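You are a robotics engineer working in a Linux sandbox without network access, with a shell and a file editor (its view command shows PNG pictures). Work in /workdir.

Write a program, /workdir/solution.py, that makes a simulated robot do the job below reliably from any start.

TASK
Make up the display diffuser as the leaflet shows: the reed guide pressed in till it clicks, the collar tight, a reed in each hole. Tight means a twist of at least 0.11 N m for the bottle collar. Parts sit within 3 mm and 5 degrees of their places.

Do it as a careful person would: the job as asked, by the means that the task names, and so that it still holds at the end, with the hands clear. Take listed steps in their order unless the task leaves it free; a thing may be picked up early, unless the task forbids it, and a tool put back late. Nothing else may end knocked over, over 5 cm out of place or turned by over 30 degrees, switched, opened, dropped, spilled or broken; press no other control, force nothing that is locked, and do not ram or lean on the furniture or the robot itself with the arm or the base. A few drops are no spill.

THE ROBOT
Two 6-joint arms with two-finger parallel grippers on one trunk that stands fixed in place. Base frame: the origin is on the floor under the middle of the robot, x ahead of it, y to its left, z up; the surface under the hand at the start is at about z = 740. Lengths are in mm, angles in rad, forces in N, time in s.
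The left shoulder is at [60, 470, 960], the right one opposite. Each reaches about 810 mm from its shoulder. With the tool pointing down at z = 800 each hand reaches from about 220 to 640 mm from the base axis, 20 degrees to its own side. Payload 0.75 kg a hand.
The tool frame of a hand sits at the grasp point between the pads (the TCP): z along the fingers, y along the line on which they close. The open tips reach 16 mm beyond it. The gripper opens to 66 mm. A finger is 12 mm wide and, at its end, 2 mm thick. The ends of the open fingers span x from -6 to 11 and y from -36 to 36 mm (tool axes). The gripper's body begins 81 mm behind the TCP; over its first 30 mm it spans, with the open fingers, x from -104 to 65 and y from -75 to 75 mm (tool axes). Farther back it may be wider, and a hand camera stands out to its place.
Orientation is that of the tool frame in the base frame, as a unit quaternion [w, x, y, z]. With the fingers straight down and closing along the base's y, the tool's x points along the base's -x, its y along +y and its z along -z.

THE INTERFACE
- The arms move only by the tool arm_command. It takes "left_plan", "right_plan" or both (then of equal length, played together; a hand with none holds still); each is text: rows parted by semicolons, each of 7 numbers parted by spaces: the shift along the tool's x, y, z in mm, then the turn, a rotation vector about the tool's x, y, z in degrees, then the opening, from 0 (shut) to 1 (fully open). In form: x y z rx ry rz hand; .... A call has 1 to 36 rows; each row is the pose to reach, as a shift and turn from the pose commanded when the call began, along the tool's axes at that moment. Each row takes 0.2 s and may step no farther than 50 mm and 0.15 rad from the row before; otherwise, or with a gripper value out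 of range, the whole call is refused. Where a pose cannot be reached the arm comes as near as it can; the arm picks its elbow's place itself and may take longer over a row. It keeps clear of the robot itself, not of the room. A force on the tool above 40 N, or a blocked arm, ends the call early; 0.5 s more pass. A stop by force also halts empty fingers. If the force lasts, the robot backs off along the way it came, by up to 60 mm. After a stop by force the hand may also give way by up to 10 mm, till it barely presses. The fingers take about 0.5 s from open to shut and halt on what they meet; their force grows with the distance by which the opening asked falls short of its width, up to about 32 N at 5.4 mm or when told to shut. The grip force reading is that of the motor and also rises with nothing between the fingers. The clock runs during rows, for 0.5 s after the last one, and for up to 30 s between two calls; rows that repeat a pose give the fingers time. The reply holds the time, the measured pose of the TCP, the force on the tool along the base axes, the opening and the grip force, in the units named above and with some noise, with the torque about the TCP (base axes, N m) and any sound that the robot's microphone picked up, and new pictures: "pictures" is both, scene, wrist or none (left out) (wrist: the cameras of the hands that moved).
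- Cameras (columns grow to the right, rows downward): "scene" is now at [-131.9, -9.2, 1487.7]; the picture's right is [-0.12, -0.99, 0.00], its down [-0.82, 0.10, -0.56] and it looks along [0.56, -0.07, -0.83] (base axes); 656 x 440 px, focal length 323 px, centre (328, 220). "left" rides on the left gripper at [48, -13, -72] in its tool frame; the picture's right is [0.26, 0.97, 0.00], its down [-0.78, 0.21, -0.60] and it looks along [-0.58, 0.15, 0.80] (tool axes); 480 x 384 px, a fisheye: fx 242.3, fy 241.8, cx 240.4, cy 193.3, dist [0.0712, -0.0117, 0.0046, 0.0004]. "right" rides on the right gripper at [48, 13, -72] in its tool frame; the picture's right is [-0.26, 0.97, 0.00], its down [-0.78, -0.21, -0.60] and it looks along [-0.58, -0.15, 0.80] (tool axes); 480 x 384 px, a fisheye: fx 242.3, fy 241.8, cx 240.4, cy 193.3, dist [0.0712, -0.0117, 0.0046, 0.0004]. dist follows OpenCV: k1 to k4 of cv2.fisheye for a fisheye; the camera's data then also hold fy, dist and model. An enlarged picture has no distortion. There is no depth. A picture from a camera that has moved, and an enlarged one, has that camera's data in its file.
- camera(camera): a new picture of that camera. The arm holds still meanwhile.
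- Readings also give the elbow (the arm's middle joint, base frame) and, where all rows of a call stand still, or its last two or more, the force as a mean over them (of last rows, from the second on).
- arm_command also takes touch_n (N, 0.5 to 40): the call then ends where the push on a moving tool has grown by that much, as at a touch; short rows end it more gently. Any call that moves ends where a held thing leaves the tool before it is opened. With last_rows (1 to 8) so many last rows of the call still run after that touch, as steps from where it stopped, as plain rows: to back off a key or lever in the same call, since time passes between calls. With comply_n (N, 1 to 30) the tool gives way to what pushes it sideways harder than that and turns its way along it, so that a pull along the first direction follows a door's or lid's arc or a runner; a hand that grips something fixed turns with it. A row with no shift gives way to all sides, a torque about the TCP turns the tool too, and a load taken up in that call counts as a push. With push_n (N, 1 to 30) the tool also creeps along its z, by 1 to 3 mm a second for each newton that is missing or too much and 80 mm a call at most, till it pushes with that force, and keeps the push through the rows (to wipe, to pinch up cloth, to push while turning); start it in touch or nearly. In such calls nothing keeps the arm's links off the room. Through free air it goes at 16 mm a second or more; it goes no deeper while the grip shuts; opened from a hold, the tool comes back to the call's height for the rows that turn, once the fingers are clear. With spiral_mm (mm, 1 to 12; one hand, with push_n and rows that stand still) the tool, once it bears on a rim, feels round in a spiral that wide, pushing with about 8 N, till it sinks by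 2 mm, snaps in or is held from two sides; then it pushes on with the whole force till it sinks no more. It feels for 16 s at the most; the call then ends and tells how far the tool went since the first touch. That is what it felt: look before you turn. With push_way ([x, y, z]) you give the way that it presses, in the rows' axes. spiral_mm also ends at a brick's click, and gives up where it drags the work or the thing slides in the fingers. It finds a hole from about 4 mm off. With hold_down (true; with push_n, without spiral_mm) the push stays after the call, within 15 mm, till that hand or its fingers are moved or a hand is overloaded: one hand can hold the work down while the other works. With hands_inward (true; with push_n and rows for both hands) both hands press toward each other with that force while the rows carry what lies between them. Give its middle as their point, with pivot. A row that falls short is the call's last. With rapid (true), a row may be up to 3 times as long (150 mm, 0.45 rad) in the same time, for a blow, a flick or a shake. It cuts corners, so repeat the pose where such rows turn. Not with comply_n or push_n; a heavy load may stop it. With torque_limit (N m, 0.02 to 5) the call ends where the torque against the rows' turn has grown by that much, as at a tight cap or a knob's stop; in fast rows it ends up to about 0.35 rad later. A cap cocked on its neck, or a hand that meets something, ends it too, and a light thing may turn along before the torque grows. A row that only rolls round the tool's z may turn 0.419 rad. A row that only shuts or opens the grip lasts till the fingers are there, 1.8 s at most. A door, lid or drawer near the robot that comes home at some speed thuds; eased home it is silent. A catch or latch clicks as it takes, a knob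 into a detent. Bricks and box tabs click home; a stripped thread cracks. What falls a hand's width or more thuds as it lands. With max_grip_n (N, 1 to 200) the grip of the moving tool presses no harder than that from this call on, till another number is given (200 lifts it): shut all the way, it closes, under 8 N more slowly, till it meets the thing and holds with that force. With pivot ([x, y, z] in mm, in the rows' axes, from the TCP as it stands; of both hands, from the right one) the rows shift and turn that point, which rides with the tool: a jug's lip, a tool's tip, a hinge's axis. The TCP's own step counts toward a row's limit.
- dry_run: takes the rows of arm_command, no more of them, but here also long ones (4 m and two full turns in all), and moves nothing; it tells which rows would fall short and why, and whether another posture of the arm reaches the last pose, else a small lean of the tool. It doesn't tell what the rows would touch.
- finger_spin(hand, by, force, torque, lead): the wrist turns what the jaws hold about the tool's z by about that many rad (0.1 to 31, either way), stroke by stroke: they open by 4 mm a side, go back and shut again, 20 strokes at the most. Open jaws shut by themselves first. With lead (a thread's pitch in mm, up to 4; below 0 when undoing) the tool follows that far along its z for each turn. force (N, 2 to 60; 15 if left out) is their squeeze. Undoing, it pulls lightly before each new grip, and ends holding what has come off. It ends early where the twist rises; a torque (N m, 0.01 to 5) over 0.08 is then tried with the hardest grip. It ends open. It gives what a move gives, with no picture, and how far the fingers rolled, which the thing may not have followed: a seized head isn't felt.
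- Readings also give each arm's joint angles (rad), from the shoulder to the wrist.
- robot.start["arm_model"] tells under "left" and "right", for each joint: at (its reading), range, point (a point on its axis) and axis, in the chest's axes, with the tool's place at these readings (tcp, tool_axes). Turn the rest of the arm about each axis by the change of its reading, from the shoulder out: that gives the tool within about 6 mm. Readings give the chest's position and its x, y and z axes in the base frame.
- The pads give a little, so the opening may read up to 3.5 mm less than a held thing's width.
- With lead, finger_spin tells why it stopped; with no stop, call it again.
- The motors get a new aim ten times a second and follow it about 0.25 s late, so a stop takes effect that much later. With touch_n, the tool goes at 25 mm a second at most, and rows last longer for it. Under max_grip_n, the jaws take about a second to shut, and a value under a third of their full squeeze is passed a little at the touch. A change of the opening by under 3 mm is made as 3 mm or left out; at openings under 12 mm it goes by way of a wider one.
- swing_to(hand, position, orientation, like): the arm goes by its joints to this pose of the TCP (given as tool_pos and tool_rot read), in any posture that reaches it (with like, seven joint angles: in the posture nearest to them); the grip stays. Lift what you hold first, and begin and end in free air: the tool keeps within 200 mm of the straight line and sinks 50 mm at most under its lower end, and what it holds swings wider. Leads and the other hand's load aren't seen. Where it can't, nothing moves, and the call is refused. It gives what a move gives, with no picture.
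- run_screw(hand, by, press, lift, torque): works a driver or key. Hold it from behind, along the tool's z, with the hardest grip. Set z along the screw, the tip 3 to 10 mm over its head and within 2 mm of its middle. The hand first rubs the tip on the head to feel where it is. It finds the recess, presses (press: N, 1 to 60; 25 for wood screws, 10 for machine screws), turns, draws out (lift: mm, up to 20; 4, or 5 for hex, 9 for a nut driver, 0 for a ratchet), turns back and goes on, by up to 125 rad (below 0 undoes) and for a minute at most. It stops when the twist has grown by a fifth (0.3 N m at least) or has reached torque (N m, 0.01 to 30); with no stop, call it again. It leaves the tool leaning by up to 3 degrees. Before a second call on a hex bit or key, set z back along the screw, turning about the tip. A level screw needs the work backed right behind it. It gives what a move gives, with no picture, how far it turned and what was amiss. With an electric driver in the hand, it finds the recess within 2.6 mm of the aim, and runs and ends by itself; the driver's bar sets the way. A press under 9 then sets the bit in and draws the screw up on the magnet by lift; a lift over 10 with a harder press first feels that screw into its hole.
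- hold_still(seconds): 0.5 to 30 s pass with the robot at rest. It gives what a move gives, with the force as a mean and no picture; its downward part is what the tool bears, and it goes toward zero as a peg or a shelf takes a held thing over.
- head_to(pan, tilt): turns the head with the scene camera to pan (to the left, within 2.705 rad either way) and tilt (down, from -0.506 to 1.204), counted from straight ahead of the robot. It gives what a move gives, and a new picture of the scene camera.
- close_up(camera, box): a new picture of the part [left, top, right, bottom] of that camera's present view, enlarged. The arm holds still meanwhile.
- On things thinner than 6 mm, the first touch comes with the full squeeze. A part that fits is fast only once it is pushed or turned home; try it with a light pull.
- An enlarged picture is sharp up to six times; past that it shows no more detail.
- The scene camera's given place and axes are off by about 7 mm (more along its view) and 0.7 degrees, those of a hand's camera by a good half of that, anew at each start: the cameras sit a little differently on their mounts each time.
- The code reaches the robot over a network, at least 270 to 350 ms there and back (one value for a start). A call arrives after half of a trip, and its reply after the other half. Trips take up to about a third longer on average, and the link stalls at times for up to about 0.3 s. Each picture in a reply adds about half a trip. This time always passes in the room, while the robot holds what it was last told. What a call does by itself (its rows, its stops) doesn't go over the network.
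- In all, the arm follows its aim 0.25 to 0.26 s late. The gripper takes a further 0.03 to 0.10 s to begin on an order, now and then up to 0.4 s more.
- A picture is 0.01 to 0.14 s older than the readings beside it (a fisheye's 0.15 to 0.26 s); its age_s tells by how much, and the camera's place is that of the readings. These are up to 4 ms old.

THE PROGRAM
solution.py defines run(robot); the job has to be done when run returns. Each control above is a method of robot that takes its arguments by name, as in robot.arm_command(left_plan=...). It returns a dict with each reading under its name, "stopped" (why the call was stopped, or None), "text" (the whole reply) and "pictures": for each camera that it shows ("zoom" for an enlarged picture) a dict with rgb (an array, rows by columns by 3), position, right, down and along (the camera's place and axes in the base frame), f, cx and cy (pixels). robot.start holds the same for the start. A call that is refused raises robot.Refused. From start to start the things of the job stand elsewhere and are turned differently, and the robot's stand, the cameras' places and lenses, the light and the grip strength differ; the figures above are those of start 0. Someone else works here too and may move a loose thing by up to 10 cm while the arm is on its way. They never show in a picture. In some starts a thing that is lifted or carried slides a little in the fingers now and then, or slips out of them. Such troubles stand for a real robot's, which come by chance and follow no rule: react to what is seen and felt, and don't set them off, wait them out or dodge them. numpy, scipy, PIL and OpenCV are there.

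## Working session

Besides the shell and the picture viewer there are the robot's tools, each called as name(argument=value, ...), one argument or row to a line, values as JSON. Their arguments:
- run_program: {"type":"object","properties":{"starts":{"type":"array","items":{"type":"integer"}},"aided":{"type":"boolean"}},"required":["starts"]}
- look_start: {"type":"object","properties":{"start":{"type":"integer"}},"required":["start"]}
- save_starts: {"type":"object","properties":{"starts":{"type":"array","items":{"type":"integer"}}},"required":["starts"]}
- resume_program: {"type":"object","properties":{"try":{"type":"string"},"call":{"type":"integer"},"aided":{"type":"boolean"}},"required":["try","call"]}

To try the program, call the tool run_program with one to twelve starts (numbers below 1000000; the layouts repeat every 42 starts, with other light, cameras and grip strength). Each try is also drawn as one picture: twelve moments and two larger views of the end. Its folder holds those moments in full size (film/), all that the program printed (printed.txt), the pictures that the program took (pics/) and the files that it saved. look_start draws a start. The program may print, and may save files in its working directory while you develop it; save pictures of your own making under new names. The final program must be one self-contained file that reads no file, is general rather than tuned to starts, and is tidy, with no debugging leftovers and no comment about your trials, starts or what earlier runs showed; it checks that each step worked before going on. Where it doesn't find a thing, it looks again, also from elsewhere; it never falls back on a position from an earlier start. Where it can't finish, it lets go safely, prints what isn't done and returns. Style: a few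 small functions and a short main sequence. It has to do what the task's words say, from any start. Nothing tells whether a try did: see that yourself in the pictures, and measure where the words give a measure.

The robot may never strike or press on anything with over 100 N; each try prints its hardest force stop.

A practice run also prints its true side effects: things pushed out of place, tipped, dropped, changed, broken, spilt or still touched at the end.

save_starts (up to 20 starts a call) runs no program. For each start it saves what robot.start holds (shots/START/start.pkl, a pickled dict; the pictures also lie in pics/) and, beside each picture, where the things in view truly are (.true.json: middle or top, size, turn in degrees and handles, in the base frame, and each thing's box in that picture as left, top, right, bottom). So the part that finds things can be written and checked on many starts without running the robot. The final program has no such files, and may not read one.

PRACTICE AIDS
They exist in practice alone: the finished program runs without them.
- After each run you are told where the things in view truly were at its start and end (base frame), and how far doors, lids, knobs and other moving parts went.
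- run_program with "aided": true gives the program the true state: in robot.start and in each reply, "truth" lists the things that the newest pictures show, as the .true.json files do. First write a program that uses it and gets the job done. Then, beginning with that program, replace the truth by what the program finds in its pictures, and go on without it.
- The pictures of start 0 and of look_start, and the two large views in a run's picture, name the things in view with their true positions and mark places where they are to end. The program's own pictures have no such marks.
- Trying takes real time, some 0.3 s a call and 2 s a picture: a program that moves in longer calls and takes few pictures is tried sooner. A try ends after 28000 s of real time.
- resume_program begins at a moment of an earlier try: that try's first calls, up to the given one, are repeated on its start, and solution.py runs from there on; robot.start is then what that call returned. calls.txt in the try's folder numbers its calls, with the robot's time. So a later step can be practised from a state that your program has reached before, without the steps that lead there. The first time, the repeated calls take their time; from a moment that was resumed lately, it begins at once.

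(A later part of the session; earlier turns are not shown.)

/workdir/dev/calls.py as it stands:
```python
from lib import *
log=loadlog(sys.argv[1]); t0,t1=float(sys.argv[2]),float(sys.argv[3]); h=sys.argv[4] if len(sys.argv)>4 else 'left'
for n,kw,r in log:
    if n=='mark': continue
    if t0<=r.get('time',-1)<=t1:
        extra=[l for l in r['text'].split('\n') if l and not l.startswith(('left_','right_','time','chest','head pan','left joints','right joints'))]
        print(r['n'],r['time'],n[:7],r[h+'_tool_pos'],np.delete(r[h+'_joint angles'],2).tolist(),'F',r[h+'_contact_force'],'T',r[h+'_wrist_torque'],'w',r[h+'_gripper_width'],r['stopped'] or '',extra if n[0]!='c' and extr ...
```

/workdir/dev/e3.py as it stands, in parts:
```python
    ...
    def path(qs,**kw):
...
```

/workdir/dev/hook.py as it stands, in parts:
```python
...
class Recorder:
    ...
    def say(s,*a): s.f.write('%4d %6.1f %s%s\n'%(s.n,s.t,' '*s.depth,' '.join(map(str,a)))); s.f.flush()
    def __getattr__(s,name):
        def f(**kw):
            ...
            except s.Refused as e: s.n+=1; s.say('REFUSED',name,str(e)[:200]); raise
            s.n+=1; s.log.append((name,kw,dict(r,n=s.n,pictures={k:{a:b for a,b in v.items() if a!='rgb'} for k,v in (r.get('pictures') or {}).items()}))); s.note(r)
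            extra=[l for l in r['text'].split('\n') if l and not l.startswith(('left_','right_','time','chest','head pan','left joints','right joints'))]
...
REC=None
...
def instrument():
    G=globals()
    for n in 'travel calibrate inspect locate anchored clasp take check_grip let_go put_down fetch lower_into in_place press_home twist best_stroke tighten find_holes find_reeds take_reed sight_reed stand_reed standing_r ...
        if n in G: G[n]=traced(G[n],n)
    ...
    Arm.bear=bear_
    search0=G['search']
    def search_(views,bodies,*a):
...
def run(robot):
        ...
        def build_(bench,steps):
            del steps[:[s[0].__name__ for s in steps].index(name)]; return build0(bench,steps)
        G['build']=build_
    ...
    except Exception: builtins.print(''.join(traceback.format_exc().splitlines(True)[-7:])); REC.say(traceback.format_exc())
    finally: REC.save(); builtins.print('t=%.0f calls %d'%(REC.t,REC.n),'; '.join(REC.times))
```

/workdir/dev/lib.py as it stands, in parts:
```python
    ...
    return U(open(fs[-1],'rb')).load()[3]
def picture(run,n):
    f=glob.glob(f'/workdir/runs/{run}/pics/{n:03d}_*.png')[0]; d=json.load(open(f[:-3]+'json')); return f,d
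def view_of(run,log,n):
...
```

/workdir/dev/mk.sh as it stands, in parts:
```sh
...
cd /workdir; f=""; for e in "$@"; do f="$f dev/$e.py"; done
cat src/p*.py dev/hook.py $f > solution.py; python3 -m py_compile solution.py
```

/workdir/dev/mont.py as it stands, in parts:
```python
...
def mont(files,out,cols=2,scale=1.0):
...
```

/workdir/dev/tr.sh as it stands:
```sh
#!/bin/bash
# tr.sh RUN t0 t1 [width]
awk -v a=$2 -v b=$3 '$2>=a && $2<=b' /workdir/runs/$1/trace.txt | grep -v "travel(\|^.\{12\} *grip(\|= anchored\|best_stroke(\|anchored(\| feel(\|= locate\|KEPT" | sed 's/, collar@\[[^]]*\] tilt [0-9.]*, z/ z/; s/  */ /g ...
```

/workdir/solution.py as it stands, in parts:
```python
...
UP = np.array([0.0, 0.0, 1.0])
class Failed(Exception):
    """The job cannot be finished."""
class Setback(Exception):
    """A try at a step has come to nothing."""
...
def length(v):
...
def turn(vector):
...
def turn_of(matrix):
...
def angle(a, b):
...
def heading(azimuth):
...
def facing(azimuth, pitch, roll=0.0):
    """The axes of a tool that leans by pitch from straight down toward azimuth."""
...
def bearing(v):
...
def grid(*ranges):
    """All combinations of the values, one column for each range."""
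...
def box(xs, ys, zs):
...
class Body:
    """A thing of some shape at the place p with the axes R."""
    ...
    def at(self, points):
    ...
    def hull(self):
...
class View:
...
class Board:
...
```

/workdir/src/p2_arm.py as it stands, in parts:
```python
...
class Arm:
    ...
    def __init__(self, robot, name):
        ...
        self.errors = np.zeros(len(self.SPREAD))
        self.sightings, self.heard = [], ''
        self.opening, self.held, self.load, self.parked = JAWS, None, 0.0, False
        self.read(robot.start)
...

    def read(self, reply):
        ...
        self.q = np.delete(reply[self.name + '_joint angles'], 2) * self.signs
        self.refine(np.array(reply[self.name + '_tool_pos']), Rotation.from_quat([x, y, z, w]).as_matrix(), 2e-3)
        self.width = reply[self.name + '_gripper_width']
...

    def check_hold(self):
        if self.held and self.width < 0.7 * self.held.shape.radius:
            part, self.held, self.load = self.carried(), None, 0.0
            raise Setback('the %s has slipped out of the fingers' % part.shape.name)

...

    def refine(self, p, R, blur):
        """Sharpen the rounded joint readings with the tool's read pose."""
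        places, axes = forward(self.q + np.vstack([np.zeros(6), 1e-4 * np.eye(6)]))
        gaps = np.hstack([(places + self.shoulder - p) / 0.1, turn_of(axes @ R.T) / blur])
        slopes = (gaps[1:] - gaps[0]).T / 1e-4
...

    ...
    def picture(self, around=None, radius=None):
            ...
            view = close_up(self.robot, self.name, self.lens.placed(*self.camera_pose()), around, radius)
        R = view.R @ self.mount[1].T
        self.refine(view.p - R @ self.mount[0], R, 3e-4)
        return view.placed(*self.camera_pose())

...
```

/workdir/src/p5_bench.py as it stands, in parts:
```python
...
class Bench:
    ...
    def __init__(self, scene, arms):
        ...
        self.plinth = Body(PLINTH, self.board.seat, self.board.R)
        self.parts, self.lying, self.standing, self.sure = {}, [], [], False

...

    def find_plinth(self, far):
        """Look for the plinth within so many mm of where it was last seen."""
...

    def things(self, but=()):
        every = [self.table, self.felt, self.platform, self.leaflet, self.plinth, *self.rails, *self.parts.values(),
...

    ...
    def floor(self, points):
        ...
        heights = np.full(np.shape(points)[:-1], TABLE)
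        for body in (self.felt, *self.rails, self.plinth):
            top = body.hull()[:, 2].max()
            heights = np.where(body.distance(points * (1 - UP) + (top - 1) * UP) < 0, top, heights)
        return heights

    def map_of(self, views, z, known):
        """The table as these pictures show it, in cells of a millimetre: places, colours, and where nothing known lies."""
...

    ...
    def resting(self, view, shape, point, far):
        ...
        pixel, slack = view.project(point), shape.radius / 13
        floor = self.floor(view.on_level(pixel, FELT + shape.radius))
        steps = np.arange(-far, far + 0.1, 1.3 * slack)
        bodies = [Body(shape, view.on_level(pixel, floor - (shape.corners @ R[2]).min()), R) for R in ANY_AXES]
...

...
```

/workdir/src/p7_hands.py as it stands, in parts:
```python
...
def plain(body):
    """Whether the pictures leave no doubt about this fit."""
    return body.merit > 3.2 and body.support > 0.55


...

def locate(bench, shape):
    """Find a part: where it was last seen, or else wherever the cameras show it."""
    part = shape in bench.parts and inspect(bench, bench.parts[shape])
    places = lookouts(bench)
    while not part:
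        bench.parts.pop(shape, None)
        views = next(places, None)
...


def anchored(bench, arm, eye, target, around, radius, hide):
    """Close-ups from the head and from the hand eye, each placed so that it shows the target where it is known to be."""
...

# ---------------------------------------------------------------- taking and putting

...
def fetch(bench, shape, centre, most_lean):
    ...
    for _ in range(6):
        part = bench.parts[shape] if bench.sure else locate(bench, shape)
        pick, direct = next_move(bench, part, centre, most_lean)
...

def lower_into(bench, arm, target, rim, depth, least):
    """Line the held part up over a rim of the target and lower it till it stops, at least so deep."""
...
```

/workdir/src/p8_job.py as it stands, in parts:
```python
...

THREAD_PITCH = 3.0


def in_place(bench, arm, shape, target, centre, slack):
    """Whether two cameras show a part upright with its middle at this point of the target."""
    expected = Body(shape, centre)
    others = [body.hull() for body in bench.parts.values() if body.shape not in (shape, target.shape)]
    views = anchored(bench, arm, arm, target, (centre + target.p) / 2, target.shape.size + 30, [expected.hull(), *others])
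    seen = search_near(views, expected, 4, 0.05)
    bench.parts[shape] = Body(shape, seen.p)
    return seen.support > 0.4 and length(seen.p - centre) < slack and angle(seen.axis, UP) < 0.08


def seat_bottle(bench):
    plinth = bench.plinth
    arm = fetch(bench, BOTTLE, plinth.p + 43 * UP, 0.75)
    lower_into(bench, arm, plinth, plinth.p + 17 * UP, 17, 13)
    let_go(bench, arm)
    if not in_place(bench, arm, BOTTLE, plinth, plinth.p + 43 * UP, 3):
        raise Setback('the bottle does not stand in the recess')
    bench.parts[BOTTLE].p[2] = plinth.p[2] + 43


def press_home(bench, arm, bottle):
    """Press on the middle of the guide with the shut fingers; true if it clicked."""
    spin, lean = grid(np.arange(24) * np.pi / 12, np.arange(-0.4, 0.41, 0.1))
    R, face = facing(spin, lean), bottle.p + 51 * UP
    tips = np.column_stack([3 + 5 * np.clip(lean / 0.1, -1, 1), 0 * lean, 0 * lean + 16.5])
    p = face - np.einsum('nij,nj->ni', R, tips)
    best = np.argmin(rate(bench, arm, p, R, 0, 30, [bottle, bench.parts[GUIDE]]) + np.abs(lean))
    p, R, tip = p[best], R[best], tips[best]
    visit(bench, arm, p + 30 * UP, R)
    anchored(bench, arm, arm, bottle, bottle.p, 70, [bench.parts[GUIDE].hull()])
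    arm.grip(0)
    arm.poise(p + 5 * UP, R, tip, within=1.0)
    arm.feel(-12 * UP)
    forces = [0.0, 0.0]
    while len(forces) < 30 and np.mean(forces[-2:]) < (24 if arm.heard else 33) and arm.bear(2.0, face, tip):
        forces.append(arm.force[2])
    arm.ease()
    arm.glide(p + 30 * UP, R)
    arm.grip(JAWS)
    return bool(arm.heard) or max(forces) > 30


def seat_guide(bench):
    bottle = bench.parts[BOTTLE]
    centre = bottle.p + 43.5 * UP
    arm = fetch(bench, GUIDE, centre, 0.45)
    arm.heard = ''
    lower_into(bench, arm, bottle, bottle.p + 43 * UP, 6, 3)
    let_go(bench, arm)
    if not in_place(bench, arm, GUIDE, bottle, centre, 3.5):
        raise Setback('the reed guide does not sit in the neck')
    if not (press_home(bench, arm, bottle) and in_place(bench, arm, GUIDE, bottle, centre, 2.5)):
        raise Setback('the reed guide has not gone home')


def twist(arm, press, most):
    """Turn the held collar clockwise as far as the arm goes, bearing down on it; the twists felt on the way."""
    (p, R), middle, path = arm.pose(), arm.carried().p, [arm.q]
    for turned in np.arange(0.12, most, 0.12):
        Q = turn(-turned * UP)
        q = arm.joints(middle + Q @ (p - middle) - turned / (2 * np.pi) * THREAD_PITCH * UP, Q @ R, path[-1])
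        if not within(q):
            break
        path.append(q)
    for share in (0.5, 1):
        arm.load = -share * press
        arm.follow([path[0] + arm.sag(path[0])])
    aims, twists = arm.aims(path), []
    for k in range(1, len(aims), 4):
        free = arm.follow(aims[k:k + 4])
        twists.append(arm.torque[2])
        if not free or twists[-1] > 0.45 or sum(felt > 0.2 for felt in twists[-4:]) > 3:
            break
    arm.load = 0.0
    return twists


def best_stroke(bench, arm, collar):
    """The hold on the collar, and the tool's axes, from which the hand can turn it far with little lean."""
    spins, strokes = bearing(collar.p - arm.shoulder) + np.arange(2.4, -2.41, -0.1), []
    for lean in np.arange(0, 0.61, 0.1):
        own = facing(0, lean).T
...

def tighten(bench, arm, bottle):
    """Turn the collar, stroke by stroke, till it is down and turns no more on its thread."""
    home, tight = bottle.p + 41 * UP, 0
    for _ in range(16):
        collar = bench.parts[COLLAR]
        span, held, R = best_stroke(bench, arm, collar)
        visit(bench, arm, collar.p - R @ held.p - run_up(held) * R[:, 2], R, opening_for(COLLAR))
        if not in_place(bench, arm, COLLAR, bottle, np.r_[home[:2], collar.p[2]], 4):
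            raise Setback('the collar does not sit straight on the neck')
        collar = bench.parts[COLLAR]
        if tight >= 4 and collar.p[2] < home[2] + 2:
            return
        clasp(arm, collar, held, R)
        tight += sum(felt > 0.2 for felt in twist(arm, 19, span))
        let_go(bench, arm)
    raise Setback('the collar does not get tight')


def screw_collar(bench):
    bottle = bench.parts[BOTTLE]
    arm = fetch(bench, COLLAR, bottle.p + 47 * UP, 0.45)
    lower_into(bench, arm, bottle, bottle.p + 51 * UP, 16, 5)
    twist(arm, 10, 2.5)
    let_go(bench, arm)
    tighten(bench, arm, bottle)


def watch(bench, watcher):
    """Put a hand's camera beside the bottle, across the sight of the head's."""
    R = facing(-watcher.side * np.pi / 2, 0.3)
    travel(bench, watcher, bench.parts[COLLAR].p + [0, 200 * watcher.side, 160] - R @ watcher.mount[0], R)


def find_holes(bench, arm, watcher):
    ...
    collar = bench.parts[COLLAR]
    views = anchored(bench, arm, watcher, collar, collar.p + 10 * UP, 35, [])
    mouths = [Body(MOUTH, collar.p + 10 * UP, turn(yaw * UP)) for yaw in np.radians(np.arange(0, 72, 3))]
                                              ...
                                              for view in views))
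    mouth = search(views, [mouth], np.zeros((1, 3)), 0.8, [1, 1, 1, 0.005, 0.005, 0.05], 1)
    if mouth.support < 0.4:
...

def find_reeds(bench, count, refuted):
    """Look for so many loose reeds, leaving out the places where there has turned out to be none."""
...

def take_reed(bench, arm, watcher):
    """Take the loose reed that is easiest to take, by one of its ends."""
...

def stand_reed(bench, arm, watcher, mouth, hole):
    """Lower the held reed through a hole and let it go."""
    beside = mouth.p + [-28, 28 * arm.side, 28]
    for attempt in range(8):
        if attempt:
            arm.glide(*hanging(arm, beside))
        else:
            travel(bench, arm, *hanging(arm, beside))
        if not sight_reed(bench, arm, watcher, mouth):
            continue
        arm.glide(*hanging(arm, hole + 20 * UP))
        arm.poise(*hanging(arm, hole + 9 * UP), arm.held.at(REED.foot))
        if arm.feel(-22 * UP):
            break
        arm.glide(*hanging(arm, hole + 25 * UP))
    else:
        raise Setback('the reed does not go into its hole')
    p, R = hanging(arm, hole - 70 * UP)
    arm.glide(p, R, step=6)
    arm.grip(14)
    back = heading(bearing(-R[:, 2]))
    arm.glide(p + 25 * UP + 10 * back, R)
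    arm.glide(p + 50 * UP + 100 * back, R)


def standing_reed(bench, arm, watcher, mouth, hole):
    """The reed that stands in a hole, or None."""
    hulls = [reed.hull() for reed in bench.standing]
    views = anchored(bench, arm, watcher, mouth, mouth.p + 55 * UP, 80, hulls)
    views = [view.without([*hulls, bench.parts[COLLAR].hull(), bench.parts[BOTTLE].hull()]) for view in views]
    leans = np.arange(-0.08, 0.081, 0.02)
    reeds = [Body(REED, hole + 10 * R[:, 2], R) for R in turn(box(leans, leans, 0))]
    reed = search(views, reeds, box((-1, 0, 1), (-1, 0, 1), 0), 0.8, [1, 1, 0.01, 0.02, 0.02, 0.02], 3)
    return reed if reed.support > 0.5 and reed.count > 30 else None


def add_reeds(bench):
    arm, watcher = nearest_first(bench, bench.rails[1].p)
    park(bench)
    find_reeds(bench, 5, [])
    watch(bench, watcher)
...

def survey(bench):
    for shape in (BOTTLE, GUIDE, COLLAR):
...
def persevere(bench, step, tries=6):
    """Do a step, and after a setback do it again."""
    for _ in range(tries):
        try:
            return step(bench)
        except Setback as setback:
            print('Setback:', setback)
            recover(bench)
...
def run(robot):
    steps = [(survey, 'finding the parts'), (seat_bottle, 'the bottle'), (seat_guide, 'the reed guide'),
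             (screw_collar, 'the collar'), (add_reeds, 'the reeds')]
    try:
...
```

```bash
cd /workdir; python3 dev/calls.py 027_start11 386 400 right | cut -c1-170; python3 dev/calls.py 027_start11 429 434 right | cut -c1-170; dev/tr.sh 027_start11 570 720 | grep "went\|pick\|lower_into\|poise" ; dev/tr.sh 027_start17 380 560 | grep "went\|pick\|lower_into" | head -14
```

```text
169 387.1 arm_com [344.6, -38.7, 817.2] [0.813, 0.859, 1.117, 0.473, 1.374, -2.026] F [1.0, 0.8, 0.8] T [-0.07, 0.02, 0.04] w 53.5  
170 388.2 arm_com [344.6, -38.6, 816.3] [0.813, 0.86, 1.117, 0.473, 1.372, -2.026] F [0.8, 1.1, 0.1] T [-0.09, 0.01, 0.02] w 53.5  
171 389.3 arm_com [344.7, -38.8, 814.9] [0.813, 0.862, 1.117, 0.473, 1.37, -2.026] F [0.5, 0.2, -0.1] T [-0.04, 0.02, 0.0] w 53.5  
172 390.4 arm_com [344.7, -38.8, 813.6] [0.813, 0.864, 1.119, 0.475, 1.368, -2.028] F [-0.9, 0.5, -0.3] T [-0.1, 0.02, -0.04] w 53.5  
173 391.5 arm_com [344.8, -38.7, 812.0] [0.813, 0.867, 1.119, 0.475, 1.365, -2.03] F [-0.1, 0.2, 0.2] T [-0.1, -0.01, 0.0] w 53.5  
174 392.6 arm_com [344.8, -38.8, 811.5] [0.813, 0.869, 1.119, 0.475, 1.363, -2.03] F [0.9, -1.4, 2.5] T [-0.06, 0.01, -0.01] w 53.5  
175 393.7 arm_com [345.0, -38.8, 811.1] [0.813, 0.869, 1.119, 0.476, 1.363, -2.032] F [0.5, -1.1, 2.6] T [-0.06, 0.03, -0.02] w 53.5  
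176 394.8 arm_com [345.2, -39.0, 808.6] [0.812, 0.873, 1.121, 0.476, 1.36, -2.033] F [-0.1, -1.8, 2.3] T [-0.07, 0.02, 0.03] w 53.5  
177 395.9 arm_com [345.2, -39.0, 808.5] [0.81, 0.873, 1.121, 0.48, 1.358, -2.037] F [1.9, 0.0, 4.0] T [-0.03, 0.15, 0.02] w 53.5  
178 396.9 arm_com [345.2, -39.0, 808.4] [0.81, 0.873, 1.122, 0.48, 1.358, -2.037] F [0.6, -1.9, 5.7] T [-0.03, 0.19, 0.02] w 53.5  
179 398.0 arm_com [345.3, -38.9, 808.4] [0.81, 0.873, 1.122, 0.482, 1.358, -2.04] F [1.0, -1.2, 7.1] T [-0.04, 0.23, 0.1] w 53.5  
197 429.8 arm_com [343.5, -39.1, 816.5] [0.813, 0.857, 1.122, 0.476, 1.374, -2.019] F [1.8, 1.8, -0.1] T [-0.09, 0.07, 0.03] w 53.5  
198 430.9 arm_com [343.6, -39.1, 816.2] [0.813, 0.857, 1.124, 0.476, 1.372, -2.019] F [0.8, 0.6, 0.2] T [-0.08, -0.02, -0.02] w 53.5  
199 432.0 arm_com [344.0, -39.0, 816.2] [0.813, 0.857, 1.124, 0.478, 1.37, -2.021] F [1.4, 0.1, 0.1] T [-0.08, 0.01, 0.0] w 53.5  
200 433.1 arm_com [343.9, -38.9, 815.2] [0.813, 0.859, 1.124, 0.478, 1.367, -2.023] F [-0.6, 0.5, 0.5] T [-0.1, 0.0, 0.0] w 53.5  
 294 590.4 take(pick(right cost 0.0 lean 0 grip -8.0), bottle@[ 488.4 -349.1 784. ] tilt 0.4 m4.0 s0.75 n204)
 301 603.7 poise right tries 1 miss [-0.23 0.09 -0.68] F [-0.3 0.4 2.2] q [ 0.28 0.58 1.66 -0.02 0.93 -0.06]
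 305 608.0 went [ 0.25 -0.24 -5.32] F [0.7 0.3 1. ] w 65.3
 310 614.0 lower_into(right, plinth@[340. -30. 756.] tilt 0.0, [320. -30. 773.], 17, 13)
 316 626.0 fit lower_into 2 bottle@[338.7 -28.7 834.1] tilt 0.5 m6.2 s0.68 n255 d [ 0.2 -0.1 0.5] TRUE [336.0, -30.0, 833.0] tilt 1 yaw 142.0
 318 631.4 poise right tries 2 miss [ 0.22 0.28 -0.59] F [0.1 2. 1. ] q [ 1.01 0.77 1.2 -0.03 1.22 -1.53]
 321 633.5 fit lower_into 2 bottle@[339.1 -29.3 819.1] tilt 0.6 m5.5 s0.61 n256 d [0.2 0. 0.7] TRUE [337.0, -30.0, 818.0] tilt 0 yaw 142.0
 323 639.0 poise right tries 2 miss [ 0. 0.14 -0.76] F [ 0.2 -0.6 0.7] q [ 1.01 0.78 1.19 -0.04 1.24 -1.53]
 326 641.1 fit lower_into 2 bottle@[339. -29.3 818.4] tilt 0.3 m6.0 s0.62 n257 d [-0. -0. -0.1] TRUE [336.0, -30.0, 817.0] tilt 0 yaw 142.0
 332 655.0 poise right tries 6 miss [ 0.62 -0.02 0.22] F [ 0.8 -0.7 -0.1] q [ 1.01 0.77 1.2 -0.04 1.23 -1.53]
 349 673.6 went [ 0.9 0.54 -20.85] F [ 0.2 -1.4 9.4] w 55.4
 355 680.4 take(pick(right cost 1.1 lean 10 grip 3.5), reed guide@[309.8 86.7 758.4] tilt 0.3 m4.5 s0.97 n66)
 364 698.7 poise right tries 1 miss [0.33 0.49 0.98] F [-2.3 -6.8 0.5] q [ 1.15 1.04 0.83 -0.05 1.13 -0. ]
 368 702.9 went [ 0.24 0.18 -5.92] F [-3.4 -8.3 1.3] w 44.9
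 373 708.8 lower_into(right, bottle@[339.3 -30. 799. ] tilt 0.0, [319.3 -30. 842. ], 6, 3)
 179 395.9 fit lower_into 2 bottle@[387.8 -79.1 819.6] tilt 0.2 m8.5 s0.79 n318 d [-0. -0. -0.] TRUE [387.0, -79.0, 819.0] tilt 0 yaw -165.0
 186 407.3 fit lower_into 2 bottle@[388.8 -79.7 819.2] tilt 0.7 m8.0 s0.71 n318 d [0.5 0.1 0.3] TRUE [388.0, -80.0, 818.0] tilt 0 yaw -165.0
 199 430.8 fit lower_into 2 bottle@[386.8 -79.1 818.5] tilt 0.2 m8.8 s0.79 n312 d [-0.8 0.1 -0.3] TRUE [387.0, -79.0, 818.0] tilt 0 yaw -165.0
 208 446.2 fit lower_into 2 bottle@[388.7 -79.8 820.1] tilt 0.4 m8.4 s0.78 n312 d [ 0.4 -0.1 -0. ] TRUE [388.0, -80.0, 819.0] tilt 0 yaw -165.0
 218 459.6 went [ 1.04 0.23 -7.78] F [ 0.5 -0.7 5.7] w 55.4
 227 474.1 fit lower_into 2 bottle@[388.7 -79.2 818.7] tilt 0.6 m8.5 s0.80 n318 d [ 0. -0.1 -0. ] TRUE [388.0, -79.0, 818.0] tilt 1 yaw -166.0
 236 489.5 fit lower_into 2 bottle@[389.4 -79.4 820.2] tilt 0.2 m8.7 s0.80 n314 d [0. 0. 0.] TRUE [388.0, -79.0, 819.0] tilt 0 yaw -166.0
 247 504.1 went [ 0.17 -0.95 -10.2 ] F [ 0.9 -0.3 5.8] w 55.4
 256 518.7 fit lower_into 2 bottle@[389.5 -78.4 820.4] tilt 0.8 m8.2 s0.78 n313 d [0.1 0. 0.1] TRUE [388.0, -79.0, 820.0] tilt 1 yaw -165.0
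 268 540.4 fit lower_into 2 bottle@[389.1 -78.8 819.8] tilt 0.2 m8.4 s0.77 n310 d [-0. 0.1 -0.1] TRUE [387.0, -80.0, 819.0] tilt 0 yaw -165.0
 271 548.0 xx lower_into Setback the bottle does not go in
```

```bash
cd /workdir; ls runs/027_start11/f0{16,18,20}*.jpg; python3 dev/mont.py 1 1 runs/027_start11/f0167_*.jpg runs/027_start11/f0186*.jpg; python3 - <<'E'
import glob,sys; sys.path.insert(0,'/workdir/dev')
from mont import mont
mont([sorted(glob.glob('/workdir/runs/027_start11/f%04d*'%n))[-1] for n in (167,186)],'/tmp/m.png',1,1.2)
E
```

```text
runs/027_start11/f0160_014.jpg
runs/027_start11/f0162_015.jpg
runs/027_start11/f0162_016.jpg
runs/027_start11/f0165_017.jpg
runs/027_start11/f0167_018.jpg
runs/027_start11/f0167_019.jpg
runs/027_start11/f0184_020.jpg
runs/027_start11/f0186_021.jpg
runs/027_start11/f0186_022.jpg
runs/027_start11/f0203_026.jpg
runs/027_start11/f0205_027.jpg
runs/027_start11/f0205_028.jpg
```

View /tmp/m.png

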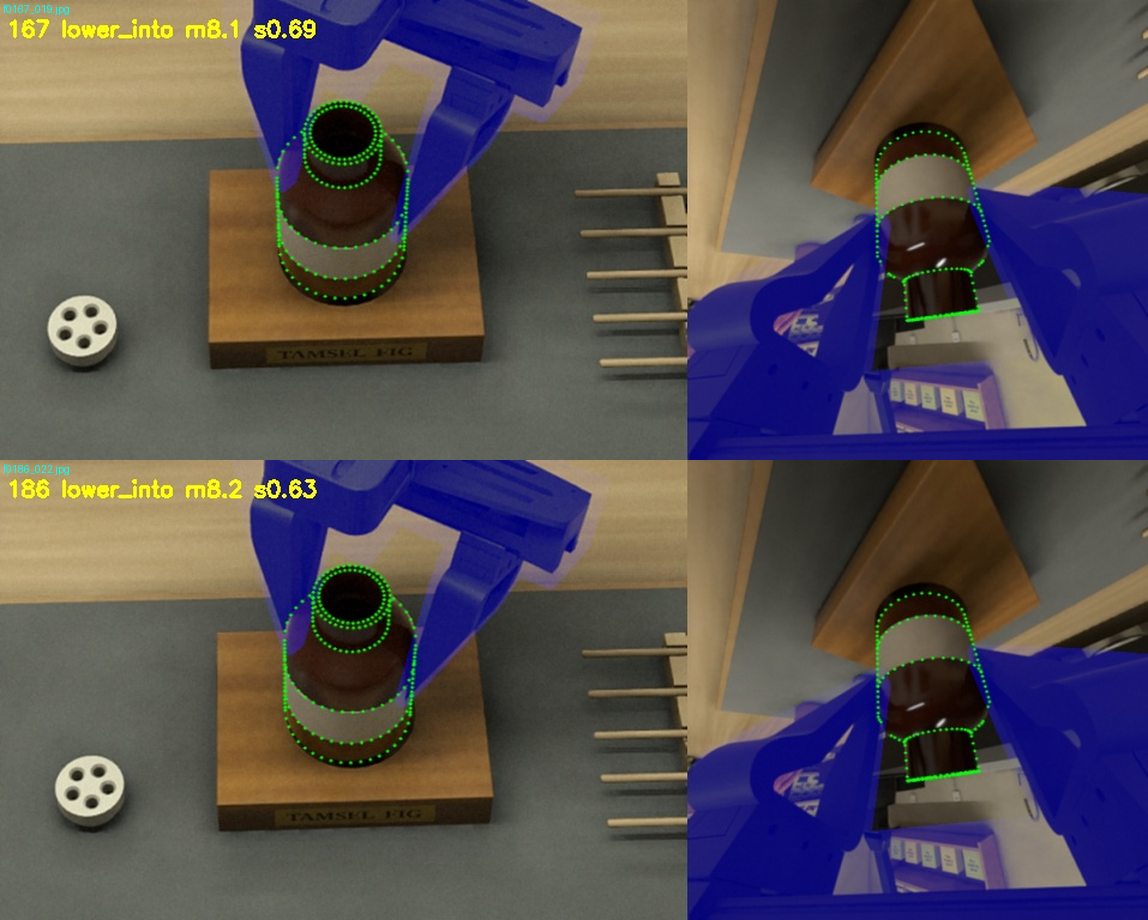

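```bash
cd /workdir; python3 - <<'E'
import re
def sub(f,a,b,n=1):
    s=open(f).read(); assert a in s,(f,a); open(f,'w').write(s.replace(a,b))
def cut(f,a,b,new):
    s=open(f).read(); i=s.index(a); j=s.index(b,i) if b else len(s); open(f,'w').write(s[:i]+new+s[j:])
f='src/p2_arm.py'
sub(f,"""        R = view.R @ self.mount[1].T
        self.refine(view.p - R @ self.mount[0], R, 3e-4)
""","")
sub(f,"Rotation.from_quat([x, y, z, w]).as_matrix(), 2e-3)","Rotation.from_quat([x, y, z, w]).as_matrix())")
sub(f,"def refine(self, p, R, blur):","def refine(self, p, R):")
sub(f,"turn_of(axes @ R.T) / blur","turn_of(axes @ R.T) / 2e-3")
sub(f,"""            part, self.held, self.load = self.carried(), None, 0.0
            raise Setback('the %s has slipped out of the fingers' % part.shape.name)""","""            self.lost, self.held, self.load = self.carried(), None, 0.0
            raise Setback('the %s has slipped out of the fingers' % self.lost.shape.name)""")
sub(f,"""        self.sightings, self.heard = [], ''
""","""        self.sightings, self.heard, self.lost, self.drag = [], '', None, np.inf
""")
f='src/p5_bench.py'
sub(f,"self.parts, self.lying, self.standing, self.sure = {}, [], [], False","self.parts, self.lying, self.standing, self.mouth, self.sure = {}, [], [], None, False")
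cut(f,"    def find_plinth(","    def things(",'''    def shift_plinth(self, shift):
        """Take note that the plinth has moved, with all that stands on it."""
        for body in filter(None, [*self.parts.values(), *self.standing, self.mouth]):
            if length((body.p - self.plinth.p)[:2]) < RECESS_RADIUS:
                body.p = body.p + shift
        self.plinth.p = self.plinth.p + shift

    def find_plinth(self, far):
        """Look for the plinth within so many mm of where it was last seen."""
        view = self.scene.picture(self.plinth.p, 90 + far).without_robot()
        cells, steps = np.arange(-far, far + 1, 40), np.arange(-20, 21, 2.5)
        bodies = [Body(PLINTH, self.plinth.p + [x, y, 0], turn(yaw * UP) @ self.plinth.R)
                  for x, y, yaw in box(cells, cells, np.linspace(-1, 1, 9) * (0.1 + far / 400))]
        plinth = search([view], bodies, box(steps, steps, 0), 2.0, [3, 3, 0.01, 0.001, 0.001, 0.05], 4)
        if plinth.support > 0.55:
            self.shift_plinth((plinth.p - self.plinth.p) * (1 - UP))
            self.plinth.R = plinth.R
        return plinth.support > 0.55

''')
sub(f,"""        for body in (self.felt, *self.rails, self.plinth):
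            top = body.hull()[:, 2].max()
""","""        for body in (self.felt, *self.rails, self.plinth):
            top = body.hull()[:, 2].max()
""")
sub(f,"""        floor = self.floor(view.on_level(pixel, FELT + shape.radius))
""","""        floor = max(self.floor(point), point[2] - shape.size)
""")
f='src/p7_hands.py'
cut(f,"def anchored(","# ---------------------------------------------------------------- taking",'''def misplacement(view, body, rise):
    """How far from its known place a picture shows an upright body that may be so far off in height, or None."""
    steps = np.arange(-8, 9)
    seen = search([view], [body], box(steps, steps, 0), 0.8, [2, 2, rise, 0.001, 0.001, 0.001], 1)
    return seen.p - body.p if seen.support > 0.45 and seen.count > 30 else None


def anchored(bench, arm, eye, target, around, radius, hide=()):
    """Close-ups from the head and from the hand eye that agree on where the target stands."""
    far, near = (camera.picture(around, radius).without(arm.solids()) for camera in (bench.scene, eye))
    moved = misplacement(far.without(hide), target, 0.01)
    if moved is not None:
        bench.shift_plinth(moved * (1 - UP))
    stack = [body.hull() for body in bench.parts.values()]
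    for body, rise, hidden in ((bench.plinth, 1.5, [*hide, *stack]), (target, 0.01, hide)):
        error = misplacement(near.without(hidden), body, rise)
        if error is not None:
            near = near.placed(near.p - error, near.R)
            eye.errors[12:15] -= error
    if error is None:
        raise Setback('the %s is not where it was' % target.shape.name)
    return [near] if moved is None else [far, near]


''')
sub(f,'''def locate(bench, shape):
    """Find a part: where it was last seen, or else wherever the cameras show it."""
    part = shape in bench.parts and inspect(bench, bench.parts[shape])
''','''def locate(bench, shape):
    """Find a part: where it was last seen, or else wherever the cameras show it."""
    if bench.sure and shape in bench.parts:
        return bench.parts[shape]
    part = shape in bench.parts and inspect(bench, bench.parts[shape])
''')
sub(f,"part = bench.parts[shape] if bench.sure else locate(bench, shape)","part = locate(bench, shape)")
sub(f,"return body.merit > 3.2 and body.support > 0.55","return body.merit > 3.2 and body.merit * body.support > 2.1")
cut(f,"def lower_into(",None,'''def lower_into(bench, arm, target, height, depth, least):
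    """Line the held part up over a rim so high above the target's middle, and lower it till it stops, at least so deep."""
    shape, rim = arm.held.shape, target.p + height * UP
    others = [body for body in bench.parts.values() if length((body.p - rim)[:2]) < 20 and body is not target]
    _, _, R = best_placing(bench, arm, arm.held, rim - depth * UP - shape.foot, 0, [target, *others], rim)
    travel(bench, arm, *upright(arm, R, rim + 16 * UP))
    for attempt in range(8):
        around, hide = (arm.carried().p + target.p) / 2, [body.hull() for body in (arm.carried(), *others)]
        views = anchored(bench, arm, arm, target, around, target.shape.size + 40, hide)
        arm.carry(search_near(views, arm.carried(), 4, 0.05))
        rim, foot = target.p + height * UP, arm.held.at(shape.foot)
        p, R = upright(arm, R, rim + 5 * UP)
        miss = length(arm.off(p, R, foot)[:2])
        if miss > 0.5 or not attempt:
            arm.poise(p, R, foot)
        if miss < 1.5 and attempt:
            arm.feel(-(depth + 11) * UP)
            if rim[2] - arm.carried().at(shape.foot)[2] > (least if attempt < 3 else min(least, 4)):
                return
            arm.poise(p, R, foot)
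    raise Setback('the %s does not go in' % shape.name)
''')
f='src/p8_job.py'
cut(f,"THREAD_PITCH","def press_home(",'''THREAD_PITCH = 3.0
BOTTLE_HEIGHT, NECK, GUIDE_HEIGHT, COLLAR_HEIGHT = 43.0, 43.0, 43.5, 41.5


def height_on(bench, arm, shape, target, height):
    """How high above the target's middle two cameras show a part, if it stands straight there."""
    hide = [body.hull() for body in bench.parts.values() if body.shape is not target.shape]
    views = anchored(bench, arm, arm, target, target.p + height / 2 * UP, target.shape.size + 40, hide)
    seen = search_near(views, Body(shape, target.p + height * UP), 4, 0.05)
    if seen.support < 0.4 or length((seen.p - target.p)[:2]) > 3 or angle(seen.axis, UP) > 0.15:
        raise Setback('the %s does not sit straight on the %s' % (shape.name, target.shape.name))
    bench.parts[shape] = Body(shape, seen.p)
    return seen.p[2] - target.p[2]


def on_neck(bench, shape):
    part, bottle = locate(bench, shape), bench.parts[BOTTLE]
    return length((part.p - bottle.p)[:2]) < 6 and angle(part.axis, UP) < 0.2


def seat_bottle(bench):
    plinth = bench.plinth
    arm = fetch(bench, BOTTLE, plinth.p + BOTTLE_HEIGHT * UP, 0.75)
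    lower_into(bench, arm, plinth, 17, 17, 13)
    let_go(bench, arm)
    if abs(height_on(bench, arm, BOTTLE, plinth, BOTTLE_HEIGHT) - BOTTLE_HEIGHT) > 2.5:
        raise Setback('the bottle is not down in the recess')
    bench.parts[BOTTLE].p[2] = plinth.p[2] + BOTTLE_HEIGHT


''')
cut(f,"def press_home(","def twist(",'''def press_home(bench, arm, bottle):
    """Press on the middle of the guide with the shut fingers till it clicks, or bears more than the click takes."""
    spin, lean = grid(np.arange(24) * np.pi / 12, np.arange(-0.4, 0.41, 0.1))
    R, face = facing(spin, lean), (GUIDE_HEIGHT + GUIDE.height / 2) * UP
    tips = np.column_stack([3 + 5 * np.clip(lean / 0.1, -1, 1), 0 * lean, 0 * lean + 16.5])
    hand = face - np.einsum('nij,nj->ni', R, tips)
    best = np.argmin(rate(bench, arm, bottle.p + hand, R, 0, 30, [bottle, bench.parts[GUIDE]]) + np.abs(lean))
    hand, R, tip = hand[best], R[best], tips[best]
    visit(bench, arm, bottle.p + hand + 30 * UP, R)
    height_on(bench, arm, GUIDE, bottle, GUIDE_HEIGHT + 1)
    arm.grip(0)
    arm.poise(bottle.p + hand + 6 * UP, R, tip, within=1.0)
    arm.feel(-14 * UP)
    forces = [0.0, 0.0]
    while len(forces) < 30 and min(forces[-2:]) < (12 if 'snap' in arm.heard else 32) and arm.bear(2.0, bottle.p + face, tip):
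        forces.append(arm.force[2])
    arm.ease()
    arm.glide(bottle.p + hand + 30 * UP, R)
    arm.grip(JAWS)
    if 'snap' not in arm.heard and max(forces) < 30:
        raise Setback('the reed guide has not clicked')


def seat_guide(bench):
    bottle = bench.parts[BOTTLE]
    arm = nearest_first(bench, bottle.p)[0]
    if not on_neck(bench, GUIDE):
        arm = fetch(bench, GUIDE, bottle.p + GUIDE_HEIGHT * UP, 0.45)
        arm.heard = ''
        lower_into(bench, arm, bottle, NECK, 6, 3)
        let_go(bench, arm)
    press_home(bench, arm, bottle)
    if height_on(bench, arm, GUIDE, bottle, GUIDE_HEIGHT) > GUIDE_HEIGHT + 3:
        raise Setback('the reed guide has not gone home')
    bench.parts[GUIDE].p = bottle.p + GUIDE_HEIGHT * UP


''')
cut(f,"def twist(","def best_stroke(",'''def twist(arm, press, most):
    """Turn the held collar clockwise as far as the arm goes, bearing down on it; true if it got tight."""
    (p, R), middle, path = arm.pose(), arm.carried().p, [arm.q]
    for turned in np.arange(0.1, most, 0.1):
        Q = turn(-turned * UP)
        q = arm.joints(middle + Q @ (p - middle) - turned / (2 * np.pi) * THREAD_PITCH * UP, Q @ R, path[-1])
        if not within(q):
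            break
        path.append(q)
    for share in (0.5, 1):
        arm.load = -share * press
        arm.follow([path[0] + arm.sag(path[0])])
    aims, twists, tight = arm.aims(path), [], False
    for k in range(1, len(aims), 4):
        free = arm.follow(aims[k:k + 4])
        twists.append(arm.torque[2] - 0.0)
        tight = len(twists) > 2 and np.mean(twists[-3:]) > arm.drag + TIGHT and min(twists[-3:]) > arm.drag + TIGHT / 2
        if tight or not free:
            break
    arm.load, arm.twists = 0.0, twists
    if len(twists) > 2:
        arm.drag = min(arm.drag, np.median(twists))
    return tight


''')
sub(f,"arm.torque[2] - 0.0","arm.torque[2]")
sub(f,"THREAD_PITCH = 3.0\n","THREAD_PITCH, TIGHT = 3.0, 0.16\n")
cut(f,"def tighten(","def watch(",'''def tighten(bench, arm, bottle):
    """Turn the collar, stroke by stroke, till it is down and the twist has risen enough; once down, bear on it harder."""
    tight, press = False, 19
    for _ in range(24):
        collar = bench.parts[COLLAR]
        span, held, R = best_stroke(bench, arm, collar)
        if not tight:
            visit(bench, arm, collar.p - R @ held.p - run_up(held) * R[:, 2], R, opening_for(COLLAR))
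        height = height_on(bench, arm, COLLAR, bottle, max(collar.p[2] - bottle.p[2], COLLAR_HEIGHT))
        if tight and height < COLLAR_HEIGHT + 2.5:
            return
        if tight:
            raise Setback('the collar is stuck before it is down')
        clasp(arm, Body(COLLAR, bottle.p + max(height, COLLAR_HEIGHT) * UP), held, R)
        tight = twist(arm, press, span)
        let_go(bench, arm)
        press = min(press + 2 * (height < COLLAR_HEIGHT + 1), 27)
    raise Setback('the collar does not get tight')


def screw_collar(bench):
    bottle = bench.parts[BOTTLE]
    arm = nearest_first(bench, bottle.p)[0]
    if not on_neck(bench, COLLAR):
        arm = fetch(bench, COLLAR, bottle.p + (COLLAR_HEIGHT + 6) * UP, 0.45)
        lower_into(bench, arm, bottle, GUIDE_HEIGHT + GUIDE.height / 2, 16, 5)
        twist(arm, 10, 2.5)
        let_go(bench, arm)
    tighten(bench, arm, bottle)
    bench.parts[COLLAR].p = bottle.p + COLLAR_HEIGHT * UP


''')
sub(f,"views = anchored(bench, arm, watcher, collar, collar.p + 10 * UP, 35, [])","views = anchored(bench, arm, watcher, collar, collar.p + 10 * UP, 35)")
sub(f,"mouth = search(views, [mouth], np.zeros((1, 3)), 0.8, [1, 1, 1, 0.005, 0.005, 0.05], 1)","mouth = search(views, [mouth], np.zeros((1, 3)), 0.8, [1, 1, 0.01, 0.001, 0.001, 0.05], 1)")
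cut(f,"def find_reeds(","def take_reed(",'''def find_reeds(bench):
    """Look for the reeds that are still loose."""
    for views in lookouts(bench):
        bench.lying = bench.reeds_in(views)[:len(MOUTH.holes) - len(bench.standing)]
        bench.lying = [reed for reed in bench.lying if reed.merit > 0.45]
        if bench.lying:
            return
    raise Failed('a reed is nowhere to be seen')


''')
cut(f,"def stand_reed(","def survey(",'''def stand_reed(bench, arm, watcher, mouth, hole):
    """Lower the held reed through a hole of the mouth and let it go."""
    beside = mouth.p + [-28, 28 * arm.side, 28]
    travel(bench, arm, *hanging(arm, beside))
    for _ in range(8):
        if sight_reed(bench, arm, watcher, mouth):
            arm.glide(*hanging(arm, mouth.at(hole) + 20 * UP))
            arm.poise(*hanging(arm, mouth.at(hole) + 9 * UP), arm.held.at(REED.foot))
            if arm.feel(-22 * UP):
                break
            arm.glide(*hanging(arm, mouth.at(hole) + 25 * UP))
        arm.glide(*hanging(arm, beside))
    else:
        raise Setback('the reed does not go into its hole')
    p, R = hanging(arm, mouth.at(hole) - 70 * UP)
    arm.glide(p, R, step=6)
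    arm.grip(14)
    back = heading(bearing(-R[:, 2]))
    arm.glide(p + 25 * UP + 10 * back, R)
    arm.glide(p + 50 * UP + 100 * back, R)


def standing_reed(bench, arm, watcher, mouth, hole):
    """The reed that stands in a hole, or None."""
    hulls = [reed.hull() for reed in bench.standing]
    views = anchored(bench, arm, watcher, mouth, mouth.p + 55 * UP, 80, hulls)
    views = [view.without([*hulls, bench.parts[COLLAR].hull(), bench.parts[BOTTLE].hull()]) for view in views]
    leans = np.arange(-0.08, 0.081, 0.02)
    reeds = [Body(REED, mouth.at(hole) + 10 * R[:, 2], R) for R in turn(box(leans, leans, 0))]
    reed = search(views, reeds, box((-1, 0, 1), (-1, 0, 1), 0), 0.8, [1, 1, 0.01, 0.02, 0.02, 0.02], 3)
    return reed if reed.support > 0.5 and reed.count > 30 else None


def add_reed(bench):
    """Stand a reed in the free hole that is farthest from the arm."""
    arm, watcher = nearest_first(bench, bench.rails[1].p)
    if not bench.lying:
        find_reeds(bench)
    if not bench.mouth:
        watch(bench, watcher)
        bench.mouth = find_holes(bench, arm, watcher)
        bench.holes = sorted(MOUTH.holes, key=lambda hole: -length(bench.mouth.at(hole) - arm.shoulder))
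    hole = bench.holes[len(bench.standing)]
    take_reed(bench, arm, watcher)
    if watcher.parked:
        watch(bench, watcher)
    stand_reed(bench, arm, watcher, bench.mouth, hole)
    reed = standing_reed(bench, arm, watcher, bench.mouth, hole)
    if not reed:
        raise Setback('the reed does not stand in its hole')
    bench.standing.append(reed)


def recover(bench):
    """After a setback, put down what is held and get the hands up."""
    for arm in bench.arms:
        try:
            if arm.held:
                put_down(bench, arm, arm)
        except Setback as setback:
            print('Setback:', setback)
        if arm.lost and arm.lost.shape is not REED:
            bench.parts[arm.lost.shape] = bench.fallen(arm.lost)
        if not arm.parked:
            arm.grip(max(arm.opening, min(arm.width + 20, JAWS)))
            p, R = arm.pose()
            arm.glide(p - 30 * R[:, 2], R)
        arm.lost = None
    park(bench)
    bench.sure, bench.lying = False, []


''')
sub(f,"""        try:
            return step(bench)
""","""        try:
            if not (bench.find_plinth(0) or attempt == 0 or bench.find_plinth(120)):
                raise Setback('the plinth is not to be seen')
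            return step(bench)
""")
sub(f,"    for _ in range(tries):\n        try:","    for attempt in range(tries):\n        try:")
sub(f,"""    finally:
        recover(bench)
        park(bench)
""","""    except Failed:
        recover(bench)
        raise
    park(bench)
""")
sub(f,"(screw_collar, 'the collar'), (add_reeds, 'the reeds')]","(screw_collar, 'the collar')] + [(add_reed, 'a reed')] * len(MOUTH.holes)")
f='src/p5_bench.py'
sub(f,"self.parts, self.lying, self.standing, self.mouth, self.sure = {}, [], [], None, False","self.parts, self.lying, self.standing, self.mouth, self.holes, self.sure = {}, [], [], None, [], False")
sub(f,"    def map_of(",'''    def fallen(self, part):
        """About where a part lies that has dropped from here."""
        below = [other.hull()[:, 2].max() - 7 for other in self.parts.values() if length((other.p - part.p)[:2]) < 10]
        return Body(part.shape, np.r_[part.p[:2], max([self.floor(part.p), *below]) + part.shape.height / 2])

    def map_of(''')
f='dev/hook.py'
sub(f,"pictures={k:{a:b for a,b in v.items() if a!='rgb'} for","pictures={k:dict(v,rgb=cv2.imencode('.jpg',v['rgb'],[1,93])[1]) for")
sub(f,"in_place press_home","height_on press_home")
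sub(f,"    search0=G['search']","""    tw=G['twist']
    def tw_(arm,*a):
        r=tw(arm,*a); REC.say('twists',np.array(arm.twists).tolist(),'drag',arm.drag,'F',arm.force); return r
    G['twist']=tw_
    search0=G['search']""")
sub(f,"del steps[:[s[0].__name__ for s in steps].index(name)]","del steps[:[s[0].__name__ for s in steps].index(name)+len(bench.standing)]")
s=open('dev/lib.py').read(); i=s.index('def picture(run,n)')
open('dev/lib.py','w').write(s[:i]+'''def view_of(log,n):
    r=next(r for k,kw,r in log if k!='mark' and r['n']==n); pic=list(r['pictures'].values())[0]
    return View(dict(pic,rgb=cv2.imdecode(pic['rgb'],1)))
def fit_views(log,m):
    out=[]
    for n,p,R,hid in m['views']:
        v=view_of(log,n).placed(p,R); v.hidden=np.unpackbits(hid)[:v.hidden.size].reshape(v.hidden.shape); out.append(v)
    return out
def fits(log,who=None): return [r for k,kw,r in log if k=='mark' and kw['tag']=='fit' and who in(None,r['who'])]
''')
E
dev/mk.sh; python3 -m pyflakes solution.py 2>/dev/null | head; grep -n "in_place\|add_reeds" src/*.py; rm -rf runs/00[2-9]_* runs/01*_*
```

```text
(no output)
```

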